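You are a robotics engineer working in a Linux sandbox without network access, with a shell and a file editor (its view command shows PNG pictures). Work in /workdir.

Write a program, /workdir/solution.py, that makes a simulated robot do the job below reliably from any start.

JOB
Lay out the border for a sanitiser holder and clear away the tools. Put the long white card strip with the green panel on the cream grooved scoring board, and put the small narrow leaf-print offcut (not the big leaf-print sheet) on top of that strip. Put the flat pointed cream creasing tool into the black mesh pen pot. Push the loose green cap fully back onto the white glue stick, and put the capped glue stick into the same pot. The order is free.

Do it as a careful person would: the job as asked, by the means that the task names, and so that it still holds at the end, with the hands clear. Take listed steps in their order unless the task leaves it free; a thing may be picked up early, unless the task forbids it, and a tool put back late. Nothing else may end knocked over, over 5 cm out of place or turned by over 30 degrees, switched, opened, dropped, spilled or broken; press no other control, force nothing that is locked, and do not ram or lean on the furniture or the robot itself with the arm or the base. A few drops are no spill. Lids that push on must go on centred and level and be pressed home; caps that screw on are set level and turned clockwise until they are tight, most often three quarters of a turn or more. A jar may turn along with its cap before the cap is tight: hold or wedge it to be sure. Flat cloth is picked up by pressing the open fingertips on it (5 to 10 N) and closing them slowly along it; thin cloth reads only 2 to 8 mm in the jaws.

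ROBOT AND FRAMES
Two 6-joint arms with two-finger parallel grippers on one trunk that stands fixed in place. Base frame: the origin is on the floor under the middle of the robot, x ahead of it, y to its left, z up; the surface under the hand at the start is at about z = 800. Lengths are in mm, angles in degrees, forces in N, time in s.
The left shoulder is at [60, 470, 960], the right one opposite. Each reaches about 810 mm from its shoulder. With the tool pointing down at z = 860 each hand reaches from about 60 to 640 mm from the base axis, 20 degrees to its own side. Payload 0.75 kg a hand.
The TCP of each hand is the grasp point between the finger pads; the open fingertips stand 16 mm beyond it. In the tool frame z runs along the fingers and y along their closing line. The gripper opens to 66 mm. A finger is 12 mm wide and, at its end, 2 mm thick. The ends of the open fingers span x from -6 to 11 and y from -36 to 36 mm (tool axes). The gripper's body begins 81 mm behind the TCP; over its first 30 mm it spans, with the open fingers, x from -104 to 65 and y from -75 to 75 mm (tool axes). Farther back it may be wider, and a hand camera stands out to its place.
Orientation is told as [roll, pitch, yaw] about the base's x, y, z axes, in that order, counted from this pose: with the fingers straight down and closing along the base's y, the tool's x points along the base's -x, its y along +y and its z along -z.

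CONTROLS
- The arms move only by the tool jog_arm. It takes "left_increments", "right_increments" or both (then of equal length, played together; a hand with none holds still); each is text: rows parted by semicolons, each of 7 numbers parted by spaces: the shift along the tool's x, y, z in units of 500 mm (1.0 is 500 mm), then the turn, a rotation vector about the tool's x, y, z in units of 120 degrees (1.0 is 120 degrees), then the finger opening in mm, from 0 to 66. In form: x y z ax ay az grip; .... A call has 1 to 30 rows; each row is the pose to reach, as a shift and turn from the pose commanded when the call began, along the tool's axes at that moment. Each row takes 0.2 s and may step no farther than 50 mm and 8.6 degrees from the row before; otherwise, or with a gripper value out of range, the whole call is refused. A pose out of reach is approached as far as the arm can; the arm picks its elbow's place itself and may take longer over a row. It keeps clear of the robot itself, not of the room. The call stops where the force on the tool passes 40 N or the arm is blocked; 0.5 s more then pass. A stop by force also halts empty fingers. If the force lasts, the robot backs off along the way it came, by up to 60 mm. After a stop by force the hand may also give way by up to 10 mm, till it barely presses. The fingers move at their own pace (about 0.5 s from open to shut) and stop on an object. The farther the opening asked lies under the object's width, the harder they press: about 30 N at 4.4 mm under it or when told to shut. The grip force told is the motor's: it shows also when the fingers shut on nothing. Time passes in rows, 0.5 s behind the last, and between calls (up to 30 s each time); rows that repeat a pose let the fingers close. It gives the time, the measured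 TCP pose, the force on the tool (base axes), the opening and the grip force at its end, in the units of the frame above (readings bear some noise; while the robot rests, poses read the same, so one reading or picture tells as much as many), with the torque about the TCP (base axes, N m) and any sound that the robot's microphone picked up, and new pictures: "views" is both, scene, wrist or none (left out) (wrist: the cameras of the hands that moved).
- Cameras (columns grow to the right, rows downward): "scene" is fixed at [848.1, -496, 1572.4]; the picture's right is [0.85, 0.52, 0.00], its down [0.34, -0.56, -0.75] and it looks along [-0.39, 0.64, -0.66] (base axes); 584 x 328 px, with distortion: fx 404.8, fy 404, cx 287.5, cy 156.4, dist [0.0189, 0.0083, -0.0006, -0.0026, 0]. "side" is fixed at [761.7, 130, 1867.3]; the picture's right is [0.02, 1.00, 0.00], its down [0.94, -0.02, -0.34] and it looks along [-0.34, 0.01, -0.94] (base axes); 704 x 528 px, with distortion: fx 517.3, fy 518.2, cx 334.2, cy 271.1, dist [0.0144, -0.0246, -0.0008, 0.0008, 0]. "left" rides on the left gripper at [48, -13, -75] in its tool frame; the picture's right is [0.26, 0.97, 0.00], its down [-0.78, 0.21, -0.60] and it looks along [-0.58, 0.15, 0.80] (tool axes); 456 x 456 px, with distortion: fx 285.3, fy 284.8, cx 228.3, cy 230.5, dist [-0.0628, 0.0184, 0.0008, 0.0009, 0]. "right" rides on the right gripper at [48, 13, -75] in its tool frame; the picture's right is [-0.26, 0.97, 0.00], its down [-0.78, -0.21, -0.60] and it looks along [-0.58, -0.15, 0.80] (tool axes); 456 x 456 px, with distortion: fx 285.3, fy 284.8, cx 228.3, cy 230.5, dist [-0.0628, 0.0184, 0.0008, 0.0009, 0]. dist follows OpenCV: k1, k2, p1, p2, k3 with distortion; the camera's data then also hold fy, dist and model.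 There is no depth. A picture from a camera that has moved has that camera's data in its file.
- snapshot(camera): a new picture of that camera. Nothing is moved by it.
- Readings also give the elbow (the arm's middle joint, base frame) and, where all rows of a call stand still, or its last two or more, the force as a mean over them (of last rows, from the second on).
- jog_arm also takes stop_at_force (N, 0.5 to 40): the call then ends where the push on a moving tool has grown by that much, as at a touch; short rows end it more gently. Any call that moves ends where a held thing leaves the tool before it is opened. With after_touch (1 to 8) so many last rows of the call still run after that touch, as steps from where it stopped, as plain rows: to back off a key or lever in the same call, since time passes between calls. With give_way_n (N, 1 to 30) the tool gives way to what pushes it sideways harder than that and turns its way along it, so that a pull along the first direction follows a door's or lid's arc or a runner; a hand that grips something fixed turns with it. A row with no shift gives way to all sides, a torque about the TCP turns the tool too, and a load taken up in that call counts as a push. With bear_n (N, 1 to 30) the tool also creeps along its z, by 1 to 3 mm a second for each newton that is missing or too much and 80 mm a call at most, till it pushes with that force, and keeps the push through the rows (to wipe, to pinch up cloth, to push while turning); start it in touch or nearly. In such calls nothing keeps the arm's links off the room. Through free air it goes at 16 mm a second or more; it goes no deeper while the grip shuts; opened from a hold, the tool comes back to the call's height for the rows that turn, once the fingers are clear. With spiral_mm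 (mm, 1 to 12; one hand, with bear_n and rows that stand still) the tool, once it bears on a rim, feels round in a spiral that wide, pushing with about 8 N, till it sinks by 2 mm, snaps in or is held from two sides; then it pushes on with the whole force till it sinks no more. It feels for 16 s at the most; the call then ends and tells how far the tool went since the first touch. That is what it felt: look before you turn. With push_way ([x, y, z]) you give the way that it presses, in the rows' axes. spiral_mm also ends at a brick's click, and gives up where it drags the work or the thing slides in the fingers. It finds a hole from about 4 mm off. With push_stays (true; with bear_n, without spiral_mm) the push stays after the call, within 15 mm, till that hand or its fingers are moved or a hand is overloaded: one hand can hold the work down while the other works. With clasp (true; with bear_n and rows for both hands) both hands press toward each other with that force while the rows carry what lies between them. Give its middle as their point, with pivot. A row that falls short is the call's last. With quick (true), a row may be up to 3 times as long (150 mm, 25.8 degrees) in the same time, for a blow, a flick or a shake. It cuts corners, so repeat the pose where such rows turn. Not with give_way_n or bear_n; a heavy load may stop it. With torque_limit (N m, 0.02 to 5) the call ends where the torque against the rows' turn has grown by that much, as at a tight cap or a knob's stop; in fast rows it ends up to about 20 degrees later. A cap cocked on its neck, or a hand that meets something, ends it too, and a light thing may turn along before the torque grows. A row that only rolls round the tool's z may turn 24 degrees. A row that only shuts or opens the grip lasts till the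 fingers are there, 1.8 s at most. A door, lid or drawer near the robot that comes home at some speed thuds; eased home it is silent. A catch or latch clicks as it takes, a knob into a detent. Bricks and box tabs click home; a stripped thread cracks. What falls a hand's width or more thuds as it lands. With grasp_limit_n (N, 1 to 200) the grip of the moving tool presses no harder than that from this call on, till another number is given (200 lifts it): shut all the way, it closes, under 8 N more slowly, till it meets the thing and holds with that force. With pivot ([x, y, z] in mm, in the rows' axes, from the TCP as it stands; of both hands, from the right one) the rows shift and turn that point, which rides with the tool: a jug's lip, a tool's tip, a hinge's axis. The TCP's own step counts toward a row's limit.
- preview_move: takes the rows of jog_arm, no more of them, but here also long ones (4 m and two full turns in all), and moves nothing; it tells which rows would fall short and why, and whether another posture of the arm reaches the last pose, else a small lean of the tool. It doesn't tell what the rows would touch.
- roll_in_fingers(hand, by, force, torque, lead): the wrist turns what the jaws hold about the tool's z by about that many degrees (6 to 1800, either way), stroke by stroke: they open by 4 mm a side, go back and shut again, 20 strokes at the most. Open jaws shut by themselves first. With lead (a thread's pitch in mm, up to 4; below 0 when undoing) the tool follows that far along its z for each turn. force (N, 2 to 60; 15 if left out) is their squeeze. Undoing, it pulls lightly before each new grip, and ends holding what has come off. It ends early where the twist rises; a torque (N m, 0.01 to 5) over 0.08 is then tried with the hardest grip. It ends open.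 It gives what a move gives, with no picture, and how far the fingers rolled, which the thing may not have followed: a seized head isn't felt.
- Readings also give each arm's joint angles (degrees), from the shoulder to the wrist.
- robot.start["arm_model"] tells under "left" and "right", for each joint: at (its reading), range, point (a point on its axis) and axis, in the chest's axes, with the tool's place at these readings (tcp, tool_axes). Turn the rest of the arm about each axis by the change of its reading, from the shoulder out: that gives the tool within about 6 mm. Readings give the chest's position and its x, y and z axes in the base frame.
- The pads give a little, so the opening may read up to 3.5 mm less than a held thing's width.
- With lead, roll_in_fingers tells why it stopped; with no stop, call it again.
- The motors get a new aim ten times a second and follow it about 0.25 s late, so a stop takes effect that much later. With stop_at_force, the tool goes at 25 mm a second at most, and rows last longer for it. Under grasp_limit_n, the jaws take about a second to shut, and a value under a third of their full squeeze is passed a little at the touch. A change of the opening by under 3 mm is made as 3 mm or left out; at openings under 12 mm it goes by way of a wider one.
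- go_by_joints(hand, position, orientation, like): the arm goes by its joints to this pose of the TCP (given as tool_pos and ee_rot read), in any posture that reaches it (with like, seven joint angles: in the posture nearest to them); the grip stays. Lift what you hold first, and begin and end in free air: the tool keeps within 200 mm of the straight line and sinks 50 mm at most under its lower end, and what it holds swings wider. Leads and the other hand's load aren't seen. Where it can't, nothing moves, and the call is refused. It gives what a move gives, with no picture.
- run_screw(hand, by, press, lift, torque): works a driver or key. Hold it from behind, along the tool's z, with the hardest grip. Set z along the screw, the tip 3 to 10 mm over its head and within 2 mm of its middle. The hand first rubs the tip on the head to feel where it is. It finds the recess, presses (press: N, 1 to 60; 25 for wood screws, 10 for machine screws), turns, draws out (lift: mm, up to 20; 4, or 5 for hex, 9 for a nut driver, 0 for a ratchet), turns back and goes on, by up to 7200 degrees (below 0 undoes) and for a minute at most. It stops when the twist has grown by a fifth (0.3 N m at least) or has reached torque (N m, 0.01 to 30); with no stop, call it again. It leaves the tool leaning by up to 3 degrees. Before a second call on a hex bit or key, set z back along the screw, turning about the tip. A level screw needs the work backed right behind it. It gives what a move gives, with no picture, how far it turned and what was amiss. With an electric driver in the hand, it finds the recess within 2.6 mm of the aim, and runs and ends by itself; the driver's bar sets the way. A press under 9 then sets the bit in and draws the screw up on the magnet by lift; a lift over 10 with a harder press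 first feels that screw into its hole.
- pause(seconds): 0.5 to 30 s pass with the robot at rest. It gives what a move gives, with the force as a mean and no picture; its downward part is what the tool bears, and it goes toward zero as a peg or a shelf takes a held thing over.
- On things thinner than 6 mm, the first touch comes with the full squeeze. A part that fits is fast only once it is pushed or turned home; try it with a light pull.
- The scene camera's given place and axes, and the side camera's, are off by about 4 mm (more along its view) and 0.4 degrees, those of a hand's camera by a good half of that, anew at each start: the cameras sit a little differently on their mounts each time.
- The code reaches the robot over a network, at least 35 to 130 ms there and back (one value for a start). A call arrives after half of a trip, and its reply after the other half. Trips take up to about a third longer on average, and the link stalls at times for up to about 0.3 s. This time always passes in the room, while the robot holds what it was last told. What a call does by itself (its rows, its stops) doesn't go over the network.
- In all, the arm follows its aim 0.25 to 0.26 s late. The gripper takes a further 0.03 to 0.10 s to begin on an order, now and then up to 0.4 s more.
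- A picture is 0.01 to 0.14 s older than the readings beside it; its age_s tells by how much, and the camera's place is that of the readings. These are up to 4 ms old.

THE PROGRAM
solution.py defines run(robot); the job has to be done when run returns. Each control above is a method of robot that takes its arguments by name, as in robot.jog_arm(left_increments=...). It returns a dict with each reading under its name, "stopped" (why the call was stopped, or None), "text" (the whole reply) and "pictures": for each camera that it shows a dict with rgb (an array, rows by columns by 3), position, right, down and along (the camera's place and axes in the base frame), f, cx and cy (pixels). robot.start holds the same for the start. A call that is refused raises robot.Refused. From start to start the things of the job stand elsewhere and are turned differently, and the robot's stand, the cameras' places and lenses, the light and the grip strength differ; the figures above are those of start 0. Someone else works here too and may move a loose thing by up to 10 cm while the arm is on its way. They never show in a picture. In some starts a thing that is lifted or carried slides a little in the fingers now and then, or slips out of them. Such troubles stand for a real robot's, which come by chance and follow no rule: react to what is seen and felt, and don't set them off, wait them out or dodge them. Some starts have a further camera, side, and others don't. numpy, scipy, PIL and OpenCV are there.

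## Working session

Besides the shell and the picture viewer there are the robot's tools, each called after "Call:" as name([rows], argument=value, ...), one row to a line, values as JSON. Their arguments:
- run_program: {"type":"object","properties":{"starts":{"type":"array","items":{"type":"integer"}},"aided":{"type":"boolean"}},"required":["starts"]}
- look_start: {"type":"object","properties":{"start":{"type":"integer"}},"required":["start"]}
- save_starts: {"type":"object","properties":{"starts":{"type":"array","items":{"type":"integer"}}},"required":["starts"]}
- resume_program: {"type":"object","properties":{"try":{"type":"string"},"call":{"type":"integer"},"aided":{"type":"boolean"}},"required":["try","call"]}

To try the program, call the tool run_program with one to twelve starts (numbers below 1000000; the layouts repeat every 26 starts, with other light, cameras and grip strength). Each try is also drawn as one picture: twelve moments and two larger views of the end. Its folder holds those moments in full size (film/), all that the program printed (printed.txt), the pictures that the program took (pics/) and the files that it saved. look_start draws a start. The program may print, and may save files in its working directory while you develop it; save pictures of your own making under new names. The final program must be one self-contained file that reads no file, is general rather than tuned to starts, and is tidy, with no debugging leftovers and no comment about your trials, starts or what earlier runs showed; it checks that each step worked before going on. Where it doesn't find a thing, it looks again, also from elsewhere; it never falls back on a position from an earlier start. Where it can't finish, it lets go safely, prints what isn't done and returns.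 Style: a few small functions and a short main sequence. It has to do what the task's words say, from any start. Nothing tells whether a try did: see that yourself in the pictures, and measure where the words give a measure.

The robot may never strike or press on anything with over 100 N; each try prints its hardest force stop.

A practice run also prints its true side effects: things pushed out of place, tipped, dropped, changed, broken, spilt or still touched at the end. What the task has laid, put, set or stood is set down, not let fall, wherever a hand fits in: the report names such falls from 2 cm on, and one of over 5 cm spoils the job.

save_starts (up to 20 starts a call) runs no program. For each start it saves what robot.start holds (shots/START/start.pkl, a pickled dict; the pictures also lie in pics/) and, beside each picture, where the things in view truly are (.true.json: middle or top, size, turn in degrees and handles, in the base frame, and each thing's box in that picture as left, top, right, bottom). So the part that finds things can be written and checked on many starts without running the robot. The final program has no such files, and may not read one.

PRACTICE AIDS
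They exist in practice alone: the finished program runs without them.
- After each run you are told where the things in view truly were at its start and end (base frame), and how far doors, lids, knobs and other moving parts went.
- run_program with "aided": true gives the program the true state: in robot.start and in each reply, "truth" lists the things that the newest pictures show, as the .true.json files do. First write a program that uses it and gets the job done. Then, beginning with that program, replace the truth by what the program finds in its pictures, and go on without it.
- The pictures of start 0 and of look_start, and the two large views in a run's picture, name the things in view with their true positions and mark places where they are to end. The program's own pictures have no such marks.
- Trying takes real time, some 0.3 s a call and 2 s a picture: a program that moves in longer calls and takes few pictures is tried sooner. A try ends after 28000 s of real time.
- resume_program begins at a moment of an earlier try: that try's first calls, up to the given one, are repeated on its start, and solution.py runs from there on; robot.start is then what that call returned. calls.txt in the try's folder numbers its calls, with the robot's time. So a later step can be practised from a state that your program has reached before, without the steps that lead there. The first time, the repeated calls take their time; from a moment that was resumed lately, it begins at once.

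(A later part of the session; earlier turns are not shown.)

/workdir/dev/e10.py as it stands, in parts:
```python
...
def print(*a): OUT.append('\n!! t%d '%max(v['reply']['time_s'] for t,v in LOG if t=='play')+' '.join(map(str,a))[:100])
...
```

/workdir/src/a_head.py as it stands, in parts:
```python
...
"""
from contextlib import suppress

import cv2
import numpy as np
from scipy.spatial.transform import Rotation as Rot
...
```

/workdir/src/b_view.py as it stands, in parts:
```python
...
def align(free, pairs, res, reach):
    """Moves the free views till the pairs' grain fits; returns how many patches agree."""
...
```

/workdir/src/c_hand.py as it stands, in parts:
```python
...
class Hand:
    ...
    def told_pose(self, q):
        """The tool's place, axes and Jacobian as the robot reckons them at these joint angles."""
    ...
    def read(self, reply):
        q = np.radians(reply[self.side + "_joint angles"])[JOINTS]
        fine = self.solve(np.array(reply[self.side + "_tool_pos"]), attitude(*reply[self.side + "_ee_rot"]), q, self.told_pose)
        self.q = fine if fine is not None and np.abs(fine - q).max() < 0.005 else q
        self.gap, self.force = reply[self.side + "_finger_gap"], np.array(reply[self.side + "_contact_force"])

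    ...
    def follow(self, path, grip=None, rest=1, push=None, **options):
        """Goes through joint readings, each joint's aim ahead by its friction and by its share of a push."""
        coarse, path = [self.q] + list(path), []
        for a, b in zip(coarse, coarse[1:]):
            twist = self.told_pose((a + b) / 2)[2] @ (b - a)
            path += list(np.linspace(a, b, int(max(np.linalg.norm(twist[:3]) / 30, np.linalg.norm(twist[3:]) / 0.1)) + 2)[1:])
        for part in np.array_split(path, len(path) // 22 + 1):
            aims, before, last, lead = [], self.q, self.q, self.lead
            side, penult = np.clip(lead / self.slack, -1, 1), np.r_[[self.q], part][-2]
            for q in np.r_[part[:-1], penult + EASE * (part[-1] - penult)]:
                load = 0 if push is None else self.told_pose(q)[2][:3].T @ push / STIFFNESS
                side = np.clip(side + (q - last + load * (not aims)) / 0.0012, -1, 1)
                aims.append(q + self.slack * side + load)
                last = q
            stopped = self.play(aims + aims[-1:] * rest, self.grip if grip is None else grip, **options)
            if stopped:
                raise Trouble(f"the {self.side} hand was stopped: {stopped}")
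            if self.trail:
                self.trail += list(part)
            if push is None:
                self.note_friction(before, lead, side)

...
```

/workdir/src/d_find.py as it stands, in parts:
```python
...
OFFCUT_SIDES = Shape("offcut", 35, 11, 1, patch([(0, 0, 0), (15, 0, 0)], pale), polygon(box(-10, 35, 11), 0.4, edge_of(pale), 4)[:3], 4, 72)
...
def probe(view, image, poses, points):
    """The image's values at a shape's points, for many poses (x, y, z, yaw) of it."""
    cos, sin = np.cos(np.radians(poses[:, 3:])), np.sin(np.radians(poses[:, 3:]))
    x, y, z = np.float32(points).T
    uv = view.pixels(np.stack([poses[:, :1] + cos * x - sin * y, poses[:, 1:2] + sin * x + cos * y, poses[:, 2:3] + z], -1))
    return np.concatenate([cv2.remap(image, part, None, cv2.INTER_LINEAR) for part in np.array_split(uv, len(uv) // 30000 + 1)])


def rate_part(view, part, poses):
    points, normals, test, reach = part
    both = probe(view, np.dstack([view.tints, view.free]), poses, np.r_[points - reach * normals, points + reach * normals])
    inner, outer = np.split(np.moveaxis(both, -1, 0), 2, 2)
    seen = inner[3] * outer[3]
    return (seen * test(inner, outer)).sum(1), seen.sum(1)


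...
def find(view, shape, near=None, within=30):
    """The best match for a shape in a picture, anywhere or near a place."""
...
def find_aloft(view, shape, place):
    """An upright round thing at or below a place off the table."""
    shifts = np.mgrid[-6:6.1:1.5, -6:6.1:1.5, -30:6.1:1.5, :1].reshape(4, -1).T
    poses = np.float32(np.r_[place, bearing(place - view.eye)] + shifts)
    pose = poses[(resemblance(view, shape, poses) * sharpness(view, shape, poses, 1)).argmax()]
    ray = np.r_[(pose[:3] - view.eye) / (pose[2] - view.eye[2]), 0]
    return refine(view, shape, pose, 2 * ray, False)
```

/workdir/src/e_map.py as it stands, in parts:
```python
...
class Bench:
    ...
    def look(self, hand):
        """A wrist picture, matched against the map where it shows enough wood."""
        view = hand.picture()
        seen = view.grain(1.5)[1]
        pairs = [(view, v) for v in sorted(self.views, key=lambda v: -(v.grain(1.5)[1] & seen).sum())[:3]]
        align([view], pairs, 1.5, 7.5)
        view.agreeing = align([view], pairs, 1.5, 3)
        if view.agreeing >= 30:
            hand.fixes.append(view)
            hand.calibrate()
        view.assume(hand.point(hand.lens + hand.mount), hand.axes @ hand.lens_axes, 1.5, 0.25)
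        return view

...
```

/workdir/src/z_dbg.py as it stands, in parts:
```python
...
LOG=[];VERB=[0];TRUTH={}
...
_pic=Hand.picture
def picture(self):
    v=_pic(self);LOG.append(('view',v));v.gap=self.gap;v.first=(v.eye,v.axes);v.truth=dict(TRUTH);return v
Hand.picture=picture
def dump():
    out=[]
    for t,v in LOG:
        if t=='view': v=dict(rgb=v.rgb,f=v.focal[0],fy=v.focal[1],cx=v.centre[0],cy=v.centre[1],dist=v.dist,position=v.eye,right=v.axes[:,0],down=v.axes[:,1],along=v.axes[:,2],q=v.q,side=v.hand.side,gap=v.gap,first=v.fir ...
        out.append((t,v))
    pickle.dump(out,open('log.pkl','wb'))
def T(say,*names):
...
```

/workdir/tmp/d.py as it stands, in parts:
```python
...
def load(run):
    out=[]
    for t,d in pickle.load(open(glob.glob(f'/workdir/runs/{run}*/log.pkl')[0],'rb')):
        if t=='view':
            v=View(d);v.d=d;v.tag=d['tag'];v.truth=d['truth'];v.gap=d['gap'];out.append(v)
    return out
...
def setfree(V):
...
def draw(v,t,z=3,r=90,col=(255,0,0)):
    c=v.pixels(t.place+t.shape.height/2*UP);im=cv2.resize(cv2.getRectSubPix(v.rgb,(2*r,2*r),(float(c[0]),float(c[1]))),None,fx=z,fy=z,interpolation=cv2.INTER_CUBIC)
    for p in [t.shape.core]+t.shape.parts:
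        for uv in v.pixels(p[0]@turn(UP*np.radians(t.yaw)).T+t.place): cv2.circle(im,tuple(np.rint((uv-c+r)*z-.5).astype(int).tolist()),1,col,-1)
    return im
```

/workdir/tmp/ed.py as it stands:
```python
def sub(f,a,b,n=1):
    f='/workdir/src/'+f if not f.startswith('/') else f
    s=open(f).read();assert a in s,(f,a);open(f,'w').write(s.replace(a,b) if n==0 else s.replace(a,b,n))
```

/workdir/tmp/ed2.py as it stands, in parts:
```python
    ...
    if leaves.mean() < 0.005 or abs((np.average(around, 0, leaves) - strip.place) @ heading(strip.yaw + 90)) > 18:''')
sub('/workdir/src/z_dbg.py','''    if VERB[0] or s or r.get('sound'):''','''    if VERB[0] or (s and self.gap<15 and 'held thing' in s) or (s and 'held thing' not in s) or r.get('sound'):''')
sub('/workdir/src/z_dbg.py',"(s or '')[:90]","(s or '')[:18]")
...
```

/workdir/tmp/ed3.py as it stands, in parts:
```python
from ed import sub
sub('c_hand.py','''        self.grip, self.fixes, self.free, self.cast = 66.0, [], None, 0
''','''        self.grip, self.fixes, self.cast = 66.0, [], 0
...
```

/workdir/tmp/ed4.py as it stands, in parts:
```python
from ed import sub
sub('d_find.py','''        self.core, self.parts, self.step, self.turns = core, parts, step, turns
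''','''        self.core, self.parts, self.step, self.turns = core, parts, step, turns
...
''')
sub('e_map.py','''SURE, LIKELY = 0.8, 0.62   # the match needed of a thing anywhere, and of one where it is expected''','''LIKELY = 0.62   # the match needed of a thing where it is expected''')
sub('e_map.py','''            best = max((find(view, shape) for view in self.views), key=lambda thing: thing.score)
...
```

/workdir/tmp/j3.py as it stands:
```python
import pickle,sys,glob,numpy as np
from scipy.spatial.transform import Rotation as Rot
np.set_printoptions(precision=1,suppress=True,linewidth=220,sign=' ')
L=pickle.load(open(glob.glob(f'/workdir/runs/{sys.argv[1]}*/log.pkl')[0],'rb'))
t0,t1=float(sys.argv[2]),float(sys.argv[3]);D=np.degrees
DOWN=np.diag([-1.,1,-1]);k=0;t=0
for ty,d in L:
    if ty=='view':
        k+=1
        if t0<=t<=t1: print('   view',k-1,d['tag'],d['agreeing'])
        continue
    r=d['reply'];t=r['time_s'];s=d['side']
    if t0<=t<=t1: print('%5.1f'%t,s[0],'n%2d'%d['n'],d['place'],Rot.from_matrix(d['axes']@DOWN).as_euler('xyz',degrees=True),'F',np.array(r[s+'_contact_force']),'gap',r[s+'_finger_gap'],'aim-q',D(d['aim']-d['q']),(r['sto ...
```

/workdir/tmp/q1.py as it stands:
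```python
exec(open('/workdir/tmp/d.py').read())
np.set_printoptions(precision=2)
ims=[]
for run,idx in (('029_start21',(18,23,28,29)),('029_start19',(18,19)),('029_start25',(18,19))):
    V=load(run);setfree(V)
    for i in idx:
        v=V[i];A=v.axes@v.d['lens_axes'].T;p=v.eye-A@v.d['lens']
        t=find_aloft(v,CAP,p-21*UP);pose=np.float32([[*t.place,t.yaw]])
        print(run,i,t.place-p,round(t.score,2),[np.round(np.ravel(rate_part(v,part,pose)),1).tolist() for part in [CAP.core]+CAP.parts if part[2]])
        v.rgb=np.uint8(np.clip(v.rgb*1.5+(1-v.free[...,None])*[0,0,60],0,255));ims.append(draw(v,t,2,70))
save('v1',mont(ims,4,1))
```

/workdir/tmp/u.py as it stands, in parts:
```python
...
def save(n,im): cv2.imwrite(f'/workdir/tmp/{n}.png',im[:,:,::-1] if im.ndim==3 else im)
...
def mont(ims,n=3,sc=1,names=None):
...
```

View /workdir/tmp/v1.png

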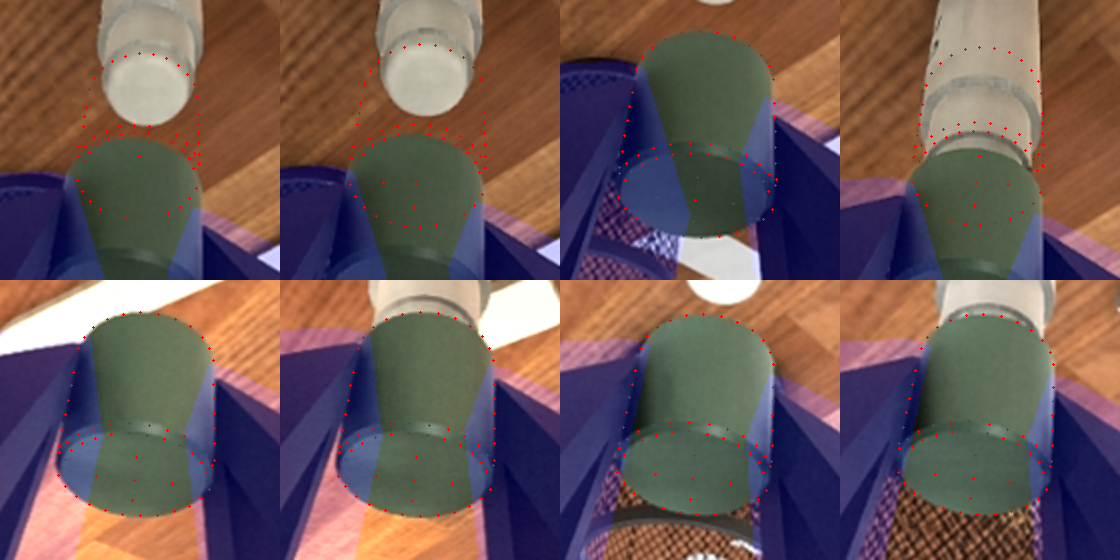

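```bash
cd /workdir/tmp && cat > ed5.py <<'E'
from ed import sub
sub('d_find.py','''    """An upright round thing at or below a place off the table."""
''','''    """A held, upright round thing at or below a place off the table."""
    view = copy(view)
    view.free = np.ones_like(view.free)   # it stands in front of the fingers
''')
sub('a_head.py','''from contextlib import suppress
''','''from contextlib import suppress
from copy import copy
from types import SimpleNamespace
''')
sub('d_find.py','''    return np.concatenate([cv2.remap(image, part, None, cv2.INTER_LINEAR) for part in np.array_split(uv, len(uv) // 30000 + 1)])
''','''    return cv2.remap(image, uv, None, cv2.INTER_LINEAR)
''')
sub('d_find.py','''def rate_part(view, part, poses):
''','''def rate_part(view, part, poses):
    """For each pose, how many points of a part pass its test, and how many are in view."""
    if len(poses) > 16000:
        return np.concatenate([rate_part(view, part, some) for some in np.array_split(poses, len(poses) // 8000)], 1)
''')
sub('c_hand.py','''            twist = self.told_pose((a + b) / 2)[2] @ (b - a)
            path += list(np.linspace(a, b, int(max(np.linalg.norm(twist[:3]) / 30, np.linalg.norm(twist[3:]) / 0.1)) + 2)[1:])
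''','''            twists = np.array([self.told_pose(q)[2] @ (b - a) for q in np.linspace(a, b, 3)])
            rows = np.linalg.norm(twists.reshape(3, 2, 3), axis=2) / [30, 0.1]
            path += list(np.linspace(a, b, int(rows.max()) + 2)[1:])
''')
sub('c_hand.py','''                side = np.clip(side + (q - last + load * (not aims)) / 0.0012, -1, 1)
''','''                side = np.clip(side + np.clip((q - last + load * (not aims)) / 0.0012, -1, 1), -1, 1)
''')
sub('e_map.py','''        view.agreeing = align([view], pairs, 1.5, 3)
        if view.agreeing >= 30:
            hand.fixes.append(view)
''','''        view.agreeing = align([view], pairs, 1.5, 3)
        if view.agreeing >= 30:
            hand.fixes.append(SimpleNamespace(q=view.q, eye=view.eye, axes=view.axes))
''')
sub('z_dbg.py','''    v=_pic(self);LOG.append(('view',v));''','''    idx=[i for i,(t,v) in enumerate(LOG) if t=='view']
    for i in idx[9:-2]:
        if not isinstance(LOG[i][1],dict): LOG[i]=('view',light(LOG[i][1]))
    v=_pic(self);LOG.append(('view',v));''')
sub('z_dbg.py','''def dump():
    out=[]
    for t,v in LOG:
        if t=='view': v=dict(''','''def light(v): return dict(''')
sub('z_dbg.py','''        out.append((t,v))
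''','''def dump():
    out=[(t,v if isinstance(v,dict) else light(v)) for t,v in LOG]
''')
E
python ed5.py; cd ..; ./build.sh e10; cd tmp; python q1.py; cat > q2.py <<'E'
exec(open('/workdir/tmp/d.py').read())
ims=[]
for run in ('029_start23','029_start26'):
    V=load(run);setfree(V)
    k=[i for i,v in enumerate(V) if v.tag=='still'][-9:]
    for i in k[2::3]:
        v=V[i];o=find(V[i-3],OFFCUT_SIDES,v.eye,150);pose=np.float32([[*o.place,o.yaw]])
        print(i,o.score,[np.round(np.ravel(rate_part(v,part,pose)),1).tolist() for part in [OFFCUT_SIDES.core]+OFFCUT_SIDES.parts if part[2]])
        v.rgb=np.uint8(np.clip(v.rgb*1.2+(1-v.free[...,None])*[0,0,60],0,255));ims.append(draw(v,o,1,150))
save('v1',mont(ims,3,1))
E
python q2.py
```

```text
029_start21 18 [ -0.68   1.04 -22.1 ] 0.86 [[4.0, 4.0], [1.600000023841858, 3.0], [10.5, 11.699999809265137]]
029_start21 23 [ -0.89   1.36 -21.24] 0.91 [[4.0, 4.0], [1.7000000476837158, 3.0], [11.100000381469727, 11.100000381469727]]
029_start21 28 [ -0.52   0.9  -21.56] 0.91 [[4.0, 4.0], [1.7000000476837158, 3.0], [11.0, 11.0]]
029_start21 29 [ -0.4    0.79 -21.68] 0.9 [[4.0, 4.0], [2.200000047683716, 3.0], [9.0, 11.0]]
029_start19 18 [  0.12  -0.62 -19.74] 0.93 [[5.0, 5.0], [5.0, 5.0], [9.0, 11.0]]
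029_start19 19 [ -0.    -0.51 -19.66] 0.97 [[5.0, 5.0], [5.0, 5.0], [9.800000190734863, 11.0]]
029_start25 18 [ -0.83   0.88 -20.34] 0.94 [[5.0, 5.0], [6.099999904632568, 6.599999904632568], [9.5, 11.0]]
029_start25 19 [ -0.96   0.94 -20.24] 0.95 [[5.0, 5.0], [6.400000095367432, 6.400000095367432], [9.300000190734863, 11.0]]
58 1.0 [[1.0, 1.0], [2.0, 2.0], [4.0, 4.0], [6.0, 6.0]]
63 0.9887378486874632 [[1.0, 1.0], [2.0, 2.0], [0.30000001192092896, 4.0], [3.9000000953674316, 6.0]]
67 0.9810347670648053 [[1.0, 1.0], [2.0, 2.0], [0.30000001192092896, 4.0], [4.0, 6.0]]
59 1.0 [[1.0, 1.0], [3.0, 3.0], [4.0, 4.0], [6.0, 6.0]]
63 0.9373487474273535 [[1.0, 1.0], [2.0, 2.0], [0.0, 4.0], [2.799999952316284, 6.0]]
67 0.9492899133310898 [[2.0, 2.0], [4.300000190734863, 6.0], [1.2000000476837158, 2.9000000953674316], [5.0, 5.0]]
```

View /workdir/tmp/v1.png

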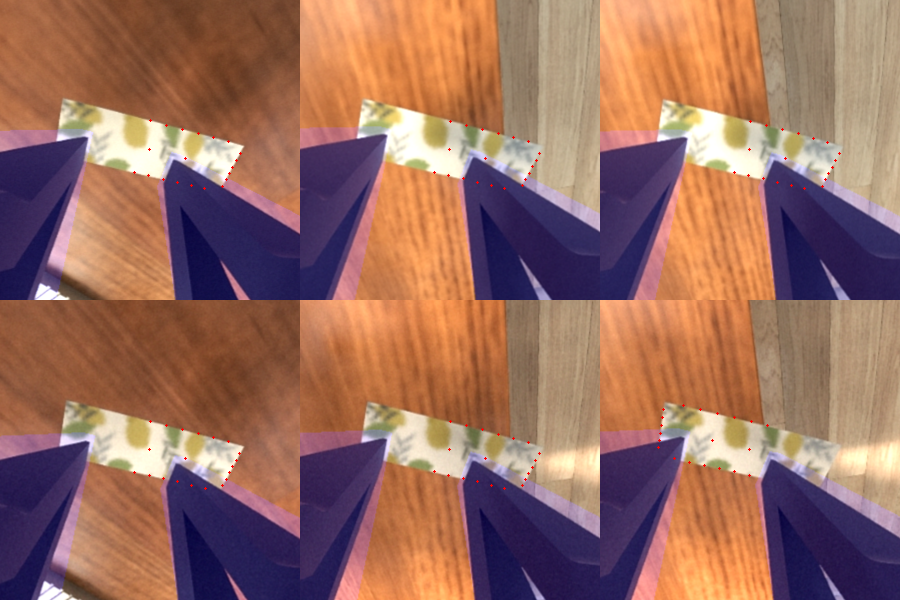

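Call:
run_program(starts=[14,21,27,28,29,30,31,32], aided=true)

```text
start 14: the program ran to its end; ended at 717 s after 352 calls; force stops 0; side effects: none; picture: runs/030_start14/film.png
truly, at the start (base frame, mm): holder strip middle [274.0, 444.0, 801.0], its own corners [[182.0, 545.0, 803.0], [322.0, 318.0, 800.0], [366.0, 345.0, 800.0], [225.0, 571.0, 803.0]], 100% lying open; scoring board bed top [440.0, 130.0, 809.0], turned -90.0 degrees; leaf print offcut middle [270.0, 150.0, 800.0], its own corners [[243.0, 174.0, 800.0], [279.0, 114.0, 800.0], [297.0, 126.0, 800.0], [261.0, 186.0, 800.0]], 100% lying open; bone folder middle [326.0, -88.0, 803.0], turned 99.0 degrees; pen pot top [412.0, -39.0, 804.0], turned -1.0 degrees; glue stick middle [545.0, 343.0, 841.0], turned -62.0 degrees; scoring board middle [444.0, 134.0, 806.0], turned -90.0 degrees; glue stick cap middle [590.0, 220.0, 812.0], turned -90.0 degrees; pen pot middle [412.0, -39.0, 849.0], turned -1.0 degrees; tag topper punch lever middle [596.0, -495.0, 836.0], turned to -0.0 degrees (shut 0.0, open 11.0); tag topper punch middle [581.0, -469.0, 812.0], turned -60.0 degrees
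truly, at the end (base frame, mm): holder strip middle [437.0, 125.0, 810.0], its own corners [[356.0, 235.0, 814.0], [471.0, -6.0, 809.0], [517.0, 16.0, 809.0], [402.0, 256.0, 816.0]], 100% lying open; scoring board bed top [440.0, 130.0, 809.0], turned -90.0 degrees; leaf print offcut middle [433.0, 138.0, 810.0], its own corners [[408.0, 166.0, 810.0], [437.0, 102.0, 810.0], [457.0, 111.0, 810.0], [428.0, 175.0, 810.0]], 100% lying open; bone folder middle [403.0, -34.0, 869.0], turned -95.0 degrees; pen pot top [412.0, -39.0, 804.0], turned -1.0 degrees; glue stick middle [419.0, -30.0, 846.0], turned -130.0 degrees; smeared price tag middle [487.0, 615.0, 802.0], turned -81.0 degrees; tag topper punch lever middle [596.0, -495.0, 836.0], turned to -0.0 degrees (shut 0.0, open 11.0); tag topper punch middle [581.0, -469.0, 812.0], turned -60.0 degrees; plywood price tag middle [520.0, 730.0, 802.0], turned -97.0 degrees
truly, parts that move: tag topper punch lever turns from 0 (shut) to 11 (open) degrees: -0 at the start, -0 to -0 on the way, -0 at the end; green ink pad lid turns from 0 (shut) to 150 (open) degrees: -0 at the start, -0 to -0 on the way, -0 at the end; corner rounder lever turns from 0 (shut) to 11 (open) degrees: -0 at the start, -0 to -0 on the way, -0 at the end; circle punch lever turns from 0 (shut) to 11 (open) degrees: -0 at the start, -0 to -0 on the way, -0 at the end
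gap -0.2 99.5; wood 0; wood 0; wood 0; mint 11.9;    r t 324.9 [ 331.4 -123.9  854.3] [ -0.3 -36.1  99. ] F [-4.9 -2.4 -0.9] gap 0.0 25.0 stopped in row 6 ( ; 
!! t324 Trouble: the right hand was stopped: stopped in row 6 (right hand): the held thing left the tool; th; wood 0; wood 0; wood 0; cream 6.1; leaves 2.1; 
!! t716 All done.

start 21: the program ran to its end; ended at 651 s after 333 calls; force stops 0; side effects: none; picture: runs/030_start21/film.png
truly, at the start (base frame, mm): holder strip middle [274.0, 444.0, 801.0], its own corners [[182.0, 545.0, 803.0], [322.0, 318.0, 800.0], [366.0, 345.0, 800.0], [225.0, 571.0, 803.0]], 100% lying open; scoring board bed top [440.0, 130.0, 809.0], turned -90.0 degrees; leaf print offcut middle [270.0, 150.0, 800.0], its own corners [[243.0, 174.0, 800.0], [279.0, 114.0, 800.0], [297.0, 126.0, 800.0], [261.0, 186.0, 800.0]], 100% lying open; bone folder middle [277.0, -1.0, 803.0], turned -101.0 degrees; pen pot top [393.0, -163.0, 804.0], turned -145.0 degrees; glue stick middle [623.0, 400.0, 841.0], turned 17.0 degrees; pen pot middle [393.0, -163.0, 849.0], turned -145.0 degrees; scoring board middle [444.0, 134.0, 806.0], turned -90.0 degrees; smeared price tag middle [487.0, 615.0, 802.0], turned -81.0 degrees; holder strip middle [606.0, -75.0, 801.0], its own corners [[473.0, -103.0, 806.0], [739.0, -98.0, 800.0], [738.0, -47.0, 800.0], [472.0, -52.0, 806.0]], 100% lying open; glue stick cap middle [590.0, 220.0, 812.0], turned -90.0 degrees; holder strip middle [611.0, -145.0, 801.0], its own corners [[477.0, -168.0, 806.0], [743.0, -173.0, 800.0], [744.0, -122.0, 800.0], [478.0, -117.0, 806.0]], 100% lying open
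truly, at the end (base frame, mm): holder strip middle [438.0, 122.0, 810.0], its own corners [[356.0, 231.0, 814.0], [473.0, -8.0, 809.0], [519.0, 14.0, 809.0], [402.0, 254.0, 815.0]], 100% lying open; scoring board bed top [440.0, 130.0, 809.0], turned -90.0 degrees; leaf print offcut middle [433.0, 134.0, 810.0], its own corners [[408.0, 161.0, 810.0], [439.0, 98.0, 810.0], [459.0, 108.0, 810.0], [427.0, 171.0, 810.0]], 100% lying open; bone folder middle [380.0, -176.0, 879.0], turned -172.0 degrees; pen pot top [394.0, -163.0, 804.0], turned -145.0 degrees; glue stick middle [403.0, -156.0, 845.0], turned -51.0 degrees; smeared price tag middle [487.0, 615.0, 802.0], turned -81.0 degrees; tag topper punch lever middle [596.0, -495.0, 836.0], turned to -0.0 degrees (shut 0.0, open 11.0); tag topper punch middle [581.0, -469.0, 812.0], turned -60.0 degrees; plywood price tag middle [520.0, 730.0, 802.0], turned -97.0 degrees
truly, parts that move: tag topper punch lever turns from 0 (shut) to 11 (open) degrees: -0 at the start, -0 to -0 on the way, -0 at the end; green ink pad lid turns from 0 (shut) to 150 (open) degrees: -0 at the start, -0 to -0 on the way, -0 at the end; circle punch lever turns from 0 (shut) to 11 (open) degrees: -0 at the start, -0 to -0 on the way, -0 at the end; corner rounder lever turns from 0 (shut) to 11 (open) degrees: -0 at the start, -0 to -0 on the way, -0 at the end
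gap 0.2 97.2; wood 0; wood 0; wood 0; mint 7.6; wood 0; wood 0; wood 1; cream 4.5; leaves 1.9; 
!! t651 All done.

start 27: the program ran to its end; ended at 753 s after 378 calls; force stops 0; side effects: none; picture: runs/030_start27/film.png
truly, at the start (base frame, mm): holder strip middle [274.0, 444.0, 801.0], its own corners [[182.0, 545.0, 803.0], [322.0, 318.0, 800.0], [366.0, 345.0, 800.0], [225.0, 571.0, 803.0]], 100% lying open; scoring board bed top [440.0, 130.0, 809.0], turned -90.0 degrees; leaf print offcut middle [270.0, 150.0, 800.0], its own corners [[243.0, 174.0, 800.0], [279.0, 114.0, 800.0], [297.0, 126.0, 800.0], [261.0, 186.0, 800.0]], 100% lying open; bone folder middle [282.0, -71.0, 803.0], turned 87.0 degrees; pen pot top [381.0, -147.0, 804.0], turned -83.0 degrees; glue stick middle [652.0, 270.0, 841.0], turned -40.0 degrees; pen pot middle [381.0, -147.0, 849.0], turned -83.0 degrees; scoring board middle [444.0, 134.0, 806.0], turned -90.0 degrees; holder strip middle [606.0, -75.0, 801.0], its own corners [[473.0, -103.0, 806.0], [739.0, -98.0, 800.0], [738.0, -47.0, 800.0], [472.0, -52.0, 806.0]], 100% lying open; holder strip middle [611.0, -145.0, 801.0], its own corners [[477.0, -168.0, 806.0], [743.0, -173.0, 800.0], [744.0, -122.0, 800.0], [478.0, -117.0, 806.0]], 100% lying open
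truly, at the end (base frame, mm): holder strip middle [440.0, 122.0, 810.0], its own corners [[358.0, 231.0, 814.0], [475.0, -9.0, 809.0], [521.0, 14.0, 809.0], [404.0, 253.0, 815.0]], 100% lying open; scoring board bed top [440.0, 130.0, 809.0], turned -90.0 degrees; leaf print offcut middle [435.0, 136.0, 810.0], its own corners [[409.0, 162.0, 810.0], [441.0, 100.0, 810.0], [461.0, 110.0, 810.0], [428.0, 172.0, 810.0]], 100% lying open; bone folder middle [287.0, -82.0, 803.0], turned 87.0 degrees; pen pot top [381.0, -147.0, 804.0], turned -83.0 degrees; glue stick middle [388.0, -140.0, 845.0], turned -95.0 degrees; smeared price tag middle [487.0, 615.0, 802.0], turned -81.0 degrees; tag topper punch lever middle [596.0, -495.0, 836.0], turned to -0.0 degrees (shut 0.0, open 11.0); tag topper punch middle [581.0, -469.0, 812.0], turned -60.0 degrees; plywood price tag middle [520.0, 730.0, 802.0], turned -97.0 degrees
truly, parts that move: tag topper punch lever turns from 0 (shut) to 11 (open) degrees: -0 at the start, -0 to -0 on the way, -0 at the end; green ink pad lid turns from 0 (shut) to 150 (open) degrees: -0 at the start, -0 to -0 on the way, -0 at the end; corner rounder lever turns from 0 (shut) to 11 (open) degrees: -0 at the start, -0 to -0 on the way, -0 at the end; circle punch lever turns from 0 (shut) to 11 (open) degrees: -0 at the start, -0 to -0 on the way, -0 at the end
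gap 0.8 98.4; wood 0; wood 0; wood 0; mint 11.3; 
!! t337 Trouble: the left hand can't reach [ 426.  -34. 1040.]; 
!! t369 Trouble: the left hand can't reach [ 426.  -34. 1040.]; 
!! t405 Trouble: the left hand can't reach [ 426.  -34. 1040.]; 
!! t437 Trouble: the left hand can't reach [ 426.  -34. 1040.]; leaves 2.1; 
!! t752 Not done: the creasing tool into the pot

start 28: the program ran to its end; ended at 657 s after 332 calls; force stops 0; side effects: none; picture: runs/030_start28/film.png
truly, at the start (base frame, mm): holder strip middle [274.0, 444.0, 801.0], its own corners [[182.0, 545.0, 803.0], [322.0, 318.0, 800.0], [366.0, 345.0, 800.0], [225.0, 571.0, 803.0]], 100% lying open; scoring board bed top [440.0, 130.0, 809.0], turned -90.0 degrees; leaf print offcut middle [270.0, 150.0, 800.0], its own corners [[243.0, 174.0, 800.0], [279.0, 114.0, 800.0], [297.0, 126.0, 800.0], [261.0, 186.0, 800.0]], 100% lying open; bone folder middle [243.0, -42.0, 803.0], turned -105.0 degrees; pen pot top [360.0, -207.0, 804.0], turned 144.0 degrees; glue stick middle [672.0, 385.0, 841.0], turned -27.0 degrees; pen pot middle [360.0, -207.0, 849.0], turned 144.0 degrees; scoring board middle [445.0, 134.0, 806.0], turned -90.0 degrees; holder strip middle [606.0, -75.0, 801.0], its own corners [[473.0, -103.0, 806.0], [739.0, -98.0, 800.0], [738.0, -47.0, 800.0], [472.0, -52.0, 806.0]], 100% lying open; holder strip middle [611.0, -145.0, 801.0], its own corners [[477.0, -168.0, 806.0], [743.0, -173.0, 800.0], [744.0, -122.0, 800.0], [478.0, -117.0, 806.0]], 100% lying open
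truly, at the end (base frame, mm): holder strip middle [439.0, 121.0, 810.0], its own corners [[360.0, 233.0, 813.0], [470.0, -10.0, 809.0], [517.0, 11.0, 809.0], [407.0, 254.0, 815.0]], 100% lying open; scoring board bed top [440.0, 130.0, 809.0], turned -90.0 degrees; leaf print offcut middle [437.0, 139.0, 810.0], its own corners [[410.0, 164.0, 810.0], [444.0, 103.0, 810.0], [463.0, 113.0, 810.0], [430.0, 175.0, 810.0]], 100% lying open; bone folder middle [344.0, -214.0, 879.0], turned 4.0 degrees; glue stick middle [369.0, -201.0, 845.0], turned -79.0 degrees; smeared price tag middle [487.0, 615.0, 802.0], turned -81.0 degrees; glue stick cap middle [369.0, -201.0, 881.0], turned -148.0 degrees; tag topper punch lever middle [596.0, -495.0, 836.0], turned to -0.0 degrees (shut 0.0, open 11.0); tag topper punch middle [581.0, -470.0, 812.0], turned -60.0 degrees; pen pot middle [361.0, -207.0, 849.0], turned 144.0 degrees; plywood price tag middle [520.0, 730.0, 802.0], turned -97.0 degrees
truly, parts that move: tag topper punch lever turns from 0 (shut) to 11 (open) degrees: -0 at the start, -0 to -0 on the way, -0 at the end; green ink pad lid turns from 0 (shut) to 150 (open) degrees: -0 at the start, -0 to -0 on the way, -0 at the end; circle punch lever turns from 0 (shut) to 11 (open) degrees: -0 at the start, -0 to -0 on the way, -0 at the end; corner rounder lever turns from 0 (shut) to 11 (open) degrees: -0 at the start, -0 to -0 on the way, -0 at the end
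gap 1.0 99.1; wood 0; wood 0; wood 0; mint 12.3; wood 0; wood 0; wood 0; cream 4.9; leaves 1.8; 
!! t657 All done.

start 29: the program ran to its end; ended at 729 s after 367 calls; force stops 0; side effects: none; picture: runs/030_start29/film.png
truly, at the start (base frame, mm): holder strip middle [274.0, 444.0, 801.0], its own corners [[182.0, 545.0, 803.0], [322.0, 318.0, 800.0], [366.0, 345.0, 800.0], [225.0, 571.0, 803.0]], 100% lying open; scoring board bed top [440.0, 130.0, 809.0], turned -90.0 degrees; leaf print offcut middle [270.0, 150.0, 800.0], its own corners [[243.0, 174.0, 800.0], [279.0, 114.0, 800.0], [297.0, 126.0, 800.0], [261.0, 186.0, 800.0]], 100% lying open; bone folder middle [274.0, -58.0, 803.0], turned -131.0 degrees; pen pot top [400.0, -84.0, 804.0], turned 54.0 degrees; glue stick middle [530.0, 300.0, 841.0], turned 128.0 degrees; scoring board middle [444.0, 134.0, 806.0], turned -90.0 degrees; tag topper punch lever middle [596.0, -495.0, 836.0], turned to -0.0 degrees (shut 0.0, open 11.0); tag topper punch middle [581.0, -469.0, 812.0], turned -60.0 degrees
truly, at the end (base frame, mm): holder strip middle [439.0, 124.0, 810.0], its own corners [[359.0, 235.0, 814.0], [471.0, -7.0, 809.0], [517.0, 14.0, 809.0], [406.0, 256.0, 816.0]], 100% lying open; scoring board bed top [440.0, 130.0, 809.0], turned -90.0 degrees; leaf print offcut middle [432.0, 139.0, 810.0], its own corners [[406.0, 165.0, 810.0], [439.0, 103.0, 810.0], [458.0, 113.0, 810.0], [426.0, 175.0, 810.0]], 100% lying open; bone folder middle [408.0, -89.0, 869.0], turned -160.0 degrees; pen pot top [401.0, -84.0, 804.0], turned 54.0 degrees; glue stick middle [406.0, -74.0, 846.0], turned 62.0 degrees; smeared price tag middle [487.0, 615.0, 802.0],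 turned -81.0 degrees; tag topper punch lever middle [596.0, -495.0, 836.0], turned to -0.0 degrees (shut 0.0, open 11.0); tag topper punch middle [581.0, -469.0, 812.0], turned -60.0 degrees; plywood price tag middle [520.0, 730.0, 802.0], turned -97.0 degrees
truly, parts that move: tag topper punch lever turns from 0 (shut) to 11 (open) degrees: -0 at the start, -0 to -0 on the way, -0 at the end; green ink pad lid turns from 0 (shut) to 150 (open) degrees: -0 at the start, -0 to -0 on the way, -0 at the end; corner rounder lever turns from 0 (shut) to 11 (open) degrees: -0 at the start, -0 to -0 on the way, -0 at the end
gap 0.0 99.1; wood 0; wood 0; wood 0; mint 10.5;    r t 324.4 [ 268.6  -81.6 1044.6] [ -0.1 -12.6  49.2] F [0.4 3.3 1.9] gap 0.0 25.6 stopped in row 8 ( ; 
!! t324 Trouble: the right hand was stopped: stopped in row 8 (right hand): the held thing left the tool; th; 
!! t342 Trouble: there is no clear way to the creasing tool; wood 0; wood 0; wood 0; cream 5.7; leaves 1.5; 
!! t729 All done.

start 30: the program ran to its end; ended at 684 s after 343 calls; force stops 0; side effects: none; picture: runs/030_start30/film.png
truly, at the start (base frame, mm): holder strip middle [274.0, 444.0, 801.0], its own corners [[182.0, 545.0, 803.0], [322.0, 318.0, 800.0], [366.0, 345.0, 800.0], [225.0, 571.0, 803.0]], 100% lying open; scoring board bed top [440.0, 130.0, 809.0], turned -90.0 degrees; leaf print offcut middle [270.0, 150.0, 800.0], its own corners [[243.0, 174.0, 800.0], [279.0, 114.0, 800.0], [297.0, 126.0, 800.0], [261.0, 186.0, 800.0]], 100% lying open; bone folder middle [336.0, -38.0, 803.0], turned -180.0 degrees; pen pot top [422.0, -121.0, 804.0], turned -171.0 degrees; glue stick middle [702.0, 345.0, 841.0], turned -95.0 degrees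; scoring board middle [444.0, 134.0, 806.0], turned -90.0 degrees; glue stick cap middle [590.0, 220.0, 812.0], turned -90.0 degrees; tag topper punch lever middle [596.0, -495.0, 836.0], turned to -0.0 degrees (shut 0.0, open 11.0); tag topper punch middle [581.0, -469.0, 812.0], turned -60.0 degrees
truly, at the end (base frame, mm): holder strip middle [438.0, 120.0, 810.0], its own corners [[358.0, 231.0, 815.0], [470.0, -11.0, 809.0], [517.0, 11.0, 809.0], [404.0, 252.0, 816.0]], 100% lying open; scoring board bed top [440.0, 130.0, 809.0], turned -90.0 degrees; leaf print offcut middle [431.0, 135.0, 810.0], its own corners [[406.0, 162.0, 811.0], [437.0, 99.0, 810.0], [457.0, 108.0, 810.0], [426.0, 171.0, 811.0]], 100% lying open; bone folder middle [410.0, -132.0, 879.0], turned -176.0 degrees; pen pot top [424.0, -122.0, 804.0], turned -171.0 degrees; glue stick middle [433.0, -114.0, 845.0], turned -127.0 degrees; smeared price tag middle [487.0, 615.0, 802.0], turned -81.0 degrees; tag topper punch lever middle [596.0, -495.0, 836.0], turned to -0.0 degrees (shut 0.0, open 11.0); tag topper punch middle [581.0, -469.0, 812.0], turned -60.0 degrees; plywood price tag middle [520.0, 730.0, 802.0], turned -97.0 degrees
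truly, parts that move: tag topper punch lever turns from 0 (shut) to 11 (open) degrees: -0 at the start, -0 to -0 on the way, -0 at the end; green ink pad lid turns from 0 (shut) to 150 (open) degrees: -0 at the start, -0 to -0 on the way, -0 at the end; corner rounder lever turns from 0 (shut) to 11 (open) degrees: -0 at the start, -0 to -0 on the way, -0 at the end
still glue stick 888 76; gap 1.0 94.1; wood 0; wood 0; wood 0; mint 10.9; wood 0; wood 0; wood 0; cream 3.5; leaves 1.4; 
!! t683 All done.

start 31: the program ran to its end; ended at 671 s after 336 calls; force stops 0; side effects: none; picture: runs/030_start31/film.png
truly, at the start (base frame, mm): holder strip middle [274.0, 444.0, 801.0], its own corners [[182.0, 545.0, 803.0], [322.0, 318.0, 800.0], [366.0, 345.0, 800.0], [225.0, 571.0, 803.0]], 100% lying open; scoring board bed top [440.0, 130.0, 809.0], turned -90.0 degrees; leaf print offcut middle [270.0, 150.0, 800.0], its own corners [[243.0, 174.0, 800.0], [279.0, 114.0, 800.0], [297.0, 126.0, 800.0], [261.0, 186.0, 800.0]], 100% lying open; bone folder middle [311.0, -124.0, 803.0], turned -86.0 degrees; pen pot top [425.0, -151.0, 804.0], turned -85.0 degrees; glue stick middle [582.0, 325.0, 841.0], turned -20.0 degrees; pen pot middle [425.0, -151.0, 849.0], turned -85.0 degrees; scoring board middle [445.0, 134.0, 806.0], turned -90.0 degrees; glue stick cap middle [590.0, 220.0, 812.0], turned -90.0 degrees; holder strip middle [606.0, -75.0, 801.0], its own corners [[473.0, -103.0, 806.0], [739.0, -98.0, 800.0], [738.0, -47.0, 800.0], [472.0, -52.0, 806.0]], 100% lying open; holder strip middle [611.0, -145.0, 801.0], its own corners [[477.0, -168.0, 806.0], [743.0, -173.0, 800.0], [744.0, -122.0, 800.0], [478.0, -117.0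, 806.0]], 100% lying open
truly, at the end (base frame, mm): holder strip middle [437.0, 120.0, 810.0], its own corners [[358.0, 232.0, 814.0], [469.0, -10.0, 809.0], [515.0, 11.0, 809.0], [404.0, 253.0, 816.0]], 100% lying open; scoring board bed top [440.0, 130.0, 809.0], turned -90.0 degrees; leaf print offcut middle [432.0, 135.0, 810.0], its own corners [[407.0, 161.0, 811.0], [438.0, 98.0, 810.0], [458.0, 108.0, 810.0], [427.0, 171.0, 811.0]], 100% lying open; bone folder middle [413.0, -167.0, 879.0], turned 88.0 degrees; pen pot top [425.0, -151.0, 804.0], turned -85.0 degrees; glue stick middle [431.0, -145.0, 845.0], turned -104.0 degrees; smeared price tag middle [487.0, 615.0, 802.0], turned -81.0 degrees; tag topper punch lever middle [596.0, -495.0, 836.0], turned to -0.0 degrees (shut 0.0, open 11.0); tag topper punch middle [581.0, -470.0, 812.0], turned -60.0 degrees; plywood price tag middle [520.0, 730.0, 802.0], turned -97.0 degrees
truly, parts that move: tag topper punch lever turns from 0 (shut) to 11 (open) degrees: -0 at the start, -0 to -0 on the way, -0 at the end; green ink pad lid turns from 0 (shut) to 150 (open) degrees: -0 at the start, -0 to -0 on the way, -0 at the end; corner rounder lever turns from 0 (shut) to 11 (open) degrees: -0 at the start, -0 to -0 on the way, -0 at the end
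gap 1.2 96.0; wood 0; wood 0; wood 0; mint 11.6; still creasing tool 868 69; wood 0; wood 0; wood 0; cream 7.2; leaves 1.4; 
!! t671 All done.

start 32: the program ran to its end; ended at 717 s after 349 calls; force stops 0; side effects: none; picture: runs/030_start32/film.png
truly, at the start (base frame, mm): holder strip middle [274.0, 444.0, 801.0], its own corners [[182.0, 545.0, 803.0], [322.0, 318.0, 800.0], [366.0, 345.0, 800.0], [225.0, 571.0, 803.0]], 100% lying open; scoring board bed top [440.0, 130.0, 809.0], turned -90.0 degrees; leaf print offcut middle [270.0, 150.0, 800.0], its own corners [[243.0, 174.0, 800.0], [279.0, 114.0, 800.0], [297.0, 126.0, 800.0], [261.0, 186.0, 800.0]], 100% lying open; bone folder middle [361.0, -50.0, 803.0], turned -179.0 degrees; pen pot top [381.0, -144.0, 804.0], turned -40.0 degrees; glue stick middle [580.0, 348.0, 841.0], turned 35.0 degrees; pen pot middle [381.0, -144.0, 849.0], turned -40.0 degrees; scoring board middle [444.0, 134.0, 806.0], turned -90.0 degrees; glue stick cap middle [590.0, 220.0, 812.0], turned -90.0 degrees; holder strip middle [606.0, -75.0, 801.0], its own corners [[473.0, -103.0, 806.0], [739.0, -98.0, 800.0], [738.0, -47.0, 800.0], [472.0, -52.0, 806.0]], 100% lying open; holder strip middle [611.0, -145.0, 801.0], its own corners [[477.0, -168.0, 806.0], [743.0, -173.0, 800.0], [744.0, -122.0, 800.0], [478.0, -117.0, 806.0]], 100% lying open
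truly, at the end (base frame, mm): holder strip middle [438.0, 121.0, 810.0], its own corners [[360.0, 233.0, 815.0], [469.0, -10.0, 809.0], [516.0, 11.0, 809.0], [406.0, 254.0, 816.0]], 100% lying open; scoring board bed top [440.0, 130.0, 809.0], turned -90.0 degrees; leaf print offcut middle [433.0, 134.0, 810.0], its own corners [[408.0, 161.0, 810.0], [438.0, 97.0, 810.0], [457.0, 107.0, 810.0], [428.0, 170.0, 810.0]], 100% lying open; bone folder middle [358.0, -156.0, 878.0], turned -156.0 degrees; pen pot top [381.0, -143.0, 804.0], turned -40.0 degrees; glue stick middle [389.0, -135.0, 845.0], turned -44.0 degrees; smeared price tag middle [487.0, 615.0, 802.0], turned -81.0 degrees; tag topper punch lever middle [596.0, -495.0, 836.0], turned to -0.0 degrees (shut 0.0, open 11.0); tag topper punch middle [581.0, -469.0, 812.0], turned -60.0 degrees; plywood price tag middle [520.0, 730.0, 802.0], turned -97.0 degrees
truly, parts that move: tag topper punch lever turns from 0 (shut) to 11 (open) degrees: -0 at the start, -0 to -0 on the way, -0 at the end; green ink pad lid turns from 0 (shut) to 150 (open) degrees: -0 at the start, -0 to -0 on the way, -0 at the end; corner rounder lever turns from 0 (shut) to 11 (open) degrees: -0 at the start, -0 to -0 on the way, -0 at the end; circle punch lever turns from 0 (shut) to 11 (open) degrees: -0 at the start, -0 to -0 on the way, -0 at the end
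gap 1.0 98.0; wood 0; wood 0; wood 0; mint 12.0; still creasing tool 893 3; wood 0; wood 0; wood 0; cream 5.0; leaves 2.1; 
!! t717 All done.
```

```bash
cd /workdir/tmp; cat mon.txt | awk 'NR%6==0'; python j3.py 030_start29 305 375 | cut -c1-125; python j3.py 030_start14 312 330 | cut -c1-125; cat j5.py
```

```text
08:45:50 1894 3.15 359624 00:00:12 341244 00:00:10 320032 00:00:09
08:48:51 1915 3.01 236004 00:00:34 234224 00:00:35 233124 00:00:35
08:51:51 2011 0.42 243920 00:00:40 243732 00:00:39 243580 00:00:39
08:54:51 2190 0.17 268020 00:00:44 259196 00:00:46 254996 00:00:45
08:57:51 2228 0.03 272436 00:00:50 268588 00:00:49 267088 00:00:47
09:00:51 2295 0.04 280560 00:00:52 275392 00:00:50 274968 00:00:48
09:03:51 2382 0.08 283448 00:00:55 283392 00:00:50 283208 00:00:51
09:06:52 363 0.03 15764 00:01:15 15464 00:00:01 15448 00:00:01
307.2 r n 7 [250.8 -84.3 865.9] [ -0.1 -11.9  49.4] F [ 0.5  2.6  5.5] gap 39.0 aim-q [-0.1  0.8  0.7 -0.  -0.4  0.4]  
   view 33 still -1
310.4 r n 7 [252.  -81.4 835.6] [  0.1 -11.9  49.2] F [ 2.4  4.8  5.4] gap 39.0 aim-q [-0.2  1.   0.4 -0.3 -0.3  0.5]  
   view 34 still -1
313.9 r n 9 [255.7 -77.4 821.9] [ -0.2 -12.5  49. ] F [-3.6 -6.2  4.6] gap 39.0 aim-q [-0.3  1.1 -0.2  0.6 -0.1 -0.5]  
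315.6 r n 5 [256.  -77.3 821.8] [ -0.1 -12.5  48.8] F [-2.4 -2.8  3.8] gap 27.0 aim-q [-0.1  0.9 -0.4 -0.2 -0.1  0.2]  
317.6 r n 5 [256.7 -76.9 821.8] [  0.2 -12.6  48.8] F [-1.9 -2.7  4.4] gap 21.4 aim-q [ 0.1  0.9 -0.4 -0.6  0.1  0.7]  
319.3 r n 5 [257.1 -77.1 821.8] [ -0.1 -12.6  48.9] F [-3.6 -9.6  2. ] gap 20.6 aim-q [-0.   0.9 -0.3 -0.2 -0.1  0.4]  
321.9 r n10 [256.1 -77.9 858.8] [ -0.1 -12.4  49.1] F [-0.1 -1.3 -9.3] gap 20.6 aim-q [ 0.  -1.2 -0.8 -0.   0.5 -0. ]  
324.4 r n21 [ 268.6  -81.6 1044.6] [ -0.1 -12.6  49.2] F [ 0.4  3.3  1.9] gap 0.0 aim-q [-25.3  18.2 -27.7   4.3  17.4 -25.4]
326.2 r n 5 [ 268.2  -81.5 1044.6] [ -0.3 -12.7  49.3] F [ 1.   0.3  0.5] gap 14.1 aim-q [-0.2  0.1 -0.1  0.2  0.1 -0.1]  
328.9 r n11 [ 259.9  -89.5 1095.3] [ -0.3 -12.4  49.3] F [ 0.3  0.6 -7.5] gap 14.1 aim-q [ 0.1 -1.3 -0.6 -0.   0.3 -0.2]  
331.9 r n12 [243.9 -91.3 924.8] [ -0.1 -12.1  49. ] F [ 0.9  2.1  6.6] gap 65.9 aim-q [ 0.1  1.1  0.2  0.1  0.  -0.2]  
   view 35  370
337.6 r n16 [ 332.3  -87.9 1049.6] [  0.2  15.3  30.3] F [-19.  -21.5 -12.7] gap 65.9 aim-q [-0.1 -0.4  2.1 -0.2 -1.1  0.3]  
   view 36  677
342.7 r n12 [ 317.6 -192.6 1060.6] [  0.5  20.1   0.2] F [ 14.7  12.4   6.6] gap 65.9 aim-q [ 0.  -0.2 -0.8 -0.2  0.3  0.5]  
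   view 37  624
349.6 r n20 [ 295.3 -520.1 1121.3] [ 1.  -0.4 -0.4] F [11.5 -1.7  7.8] gap 65.9 aim-q [ 1.  -0.1 -0.1 -1.2 -0.4  0.5]  
354.1 l n20 [  404.4   216.2  1060.9] [ -9.2 -19.2 -72.6] F [-11.9   6.4  -5.1] gap 65.9 aim-q [ 0.  -0.  -0.3  0.6 -0.1 -0.1
358.5 l n19 [266.1 -32.2 922.6] [  -0.2  -35.  -122.7] F [ 0.8 -0.5  5.5] gap 65.9 aim-q [-0.3  1.   0.2  1.3 -0.3 -0.8]  
   view 38  172
362.1 l n 7 [258.2 -45.9 890.9] [  -0.1  -36.  -122.8] F [ 2.6 -2.5  4.9] gap 39.0 aim-q [ 0.   0.8  0.4  0.2 -0.1 -0.1]  
   view 39 still -1
365.2 l n 7 [252.  -59.1 863.2] [  -0.1  -36.1 -122.6] F [-5.3 10.4  3.2] gap 39.0 aim-q [ 0.2  0.8 -0.1  0.2 -0.4 -0.3]  
   view 40 still -1
368.3 l n 7 [245.  -71.8 833.7] [   0.1  -35.9 -123.3] F [-6.9 13.8  3.8] gap 39.0 aim-q [ 0.2  0.8  0.2  0.5 -0.7 -0. ]  
   view 41 still -1
372.0 l n10 [238.6 -78.7 819.9] [  -0.   -35.9 -122.9] F [-5.8 12.   3.8] gap 39.0 aim-q [ 0.1  1.  -0.6  0.3 -0.2 -0. ]  
373.7 l n 5 [238.6 -79.7 819.9] [  -0.1  -36.  -122.5] F [-3.1  7.   4.8] gap 27.0 aim-q [ 0.1  0.9 -0.3  0.1 -0.1 -0.3]  
313.3 r n 7 [ 334.4 -133.6  834. ] [ -0.2 -36.1  98.6] F [-5.9 -6.3  4.8] gap 39.1 aim-q [ 0.2  0.7 -0.1  0.1 -0.1 -0.3]  
   view 34 still -1
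317.2 r n10 [ 331.3 -125.3  819.7] [  0.  -36.   98.6] F [-7.4 -7.6  5.5] gap 39.1 aim-q [ 0.2  0.7 -0.3 -0.1 -0.1  0. ]  
318.9 r n 5 [ 331.7 -124.7  820.1] [ -0.1 -36.1  98.6] F [-8.1 -6.7  5.1] gap 26.9 aim-q [ 0.2  0.8 -0.3 -0.1 -0.1 -0.1]  
320.9 r n 5 [ 332.1 -124.2  820.2] [ -0.2 -36.1  98.7] F [-7.4 -6.2  4.8] gap 21.4 aim-q [ 0.1  0.7 -0.2 -0.  -0.  -0.1]  
322.8 r n 5 [ 332.5 -123.9  820.5] [ -0.4 -36.3  99. ] F [-3.4 -3.9  4.7] gap 20.7 aim-q [ 0.2  0.7 -0.1 -0.4 -0.1  0.5]  
324.9 r n10 [ 331.4 -123.9  854.3] [ -0.3 -36.1  99. ] F [-4.9 -2.4 -0.9] gap 0.0 aim-q [ 0.1 -1.5 -0.6 -0.8  0.7  1.1] stopp
327.1 r n 5 [ 331.5 -123.8  854.4] [ -0.3 -36.1  99.1] F [-0.4  0.5 -0.5] gap 14.0 aim-q [ 0.  -0.   0.1  0.1 -0.1  0. ]  
330.0 r n11 [ 336.5 -155.7  895.3] [  0.1 -36.   98.5] F [11.5  8.5 -5.7] gap 14.0 aim-q [-0.2 -1.3  0.3 -0.3  0.4  0.2]  
# changes of the true places, per thing
import pickle,sys,glob,numpy as np
np.set_printoptions(precision=0,suppress=True,linewidth=220,sign=' ')
L=pickle.load(open(glob.glob(f'/workdir/runs/{sys.argv[1]}*/log.pkl')[0],'rb'))
last={};names=sys.argv[2].split(',')
for ty,d in L:
    if ty=='play': t=d['reply']['time_s'];pl=d['place'];tr=d['reply'].get('truth') or [];s=d['side'][0]
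    else: tr=list(d['truth'].values())
    for o in tr:
        n=o['name']
        if n in names and 'centre' in o and not(n=='holder strip' and o['centre'][0]>590):
            c=np.array(o['centre'])
            if n not in last or np.linalg.norm(c-last[n])>3: print(t,ty,s,pl,n,c,o.get('tilt'),o.get('yaw'));last[n]=c
```

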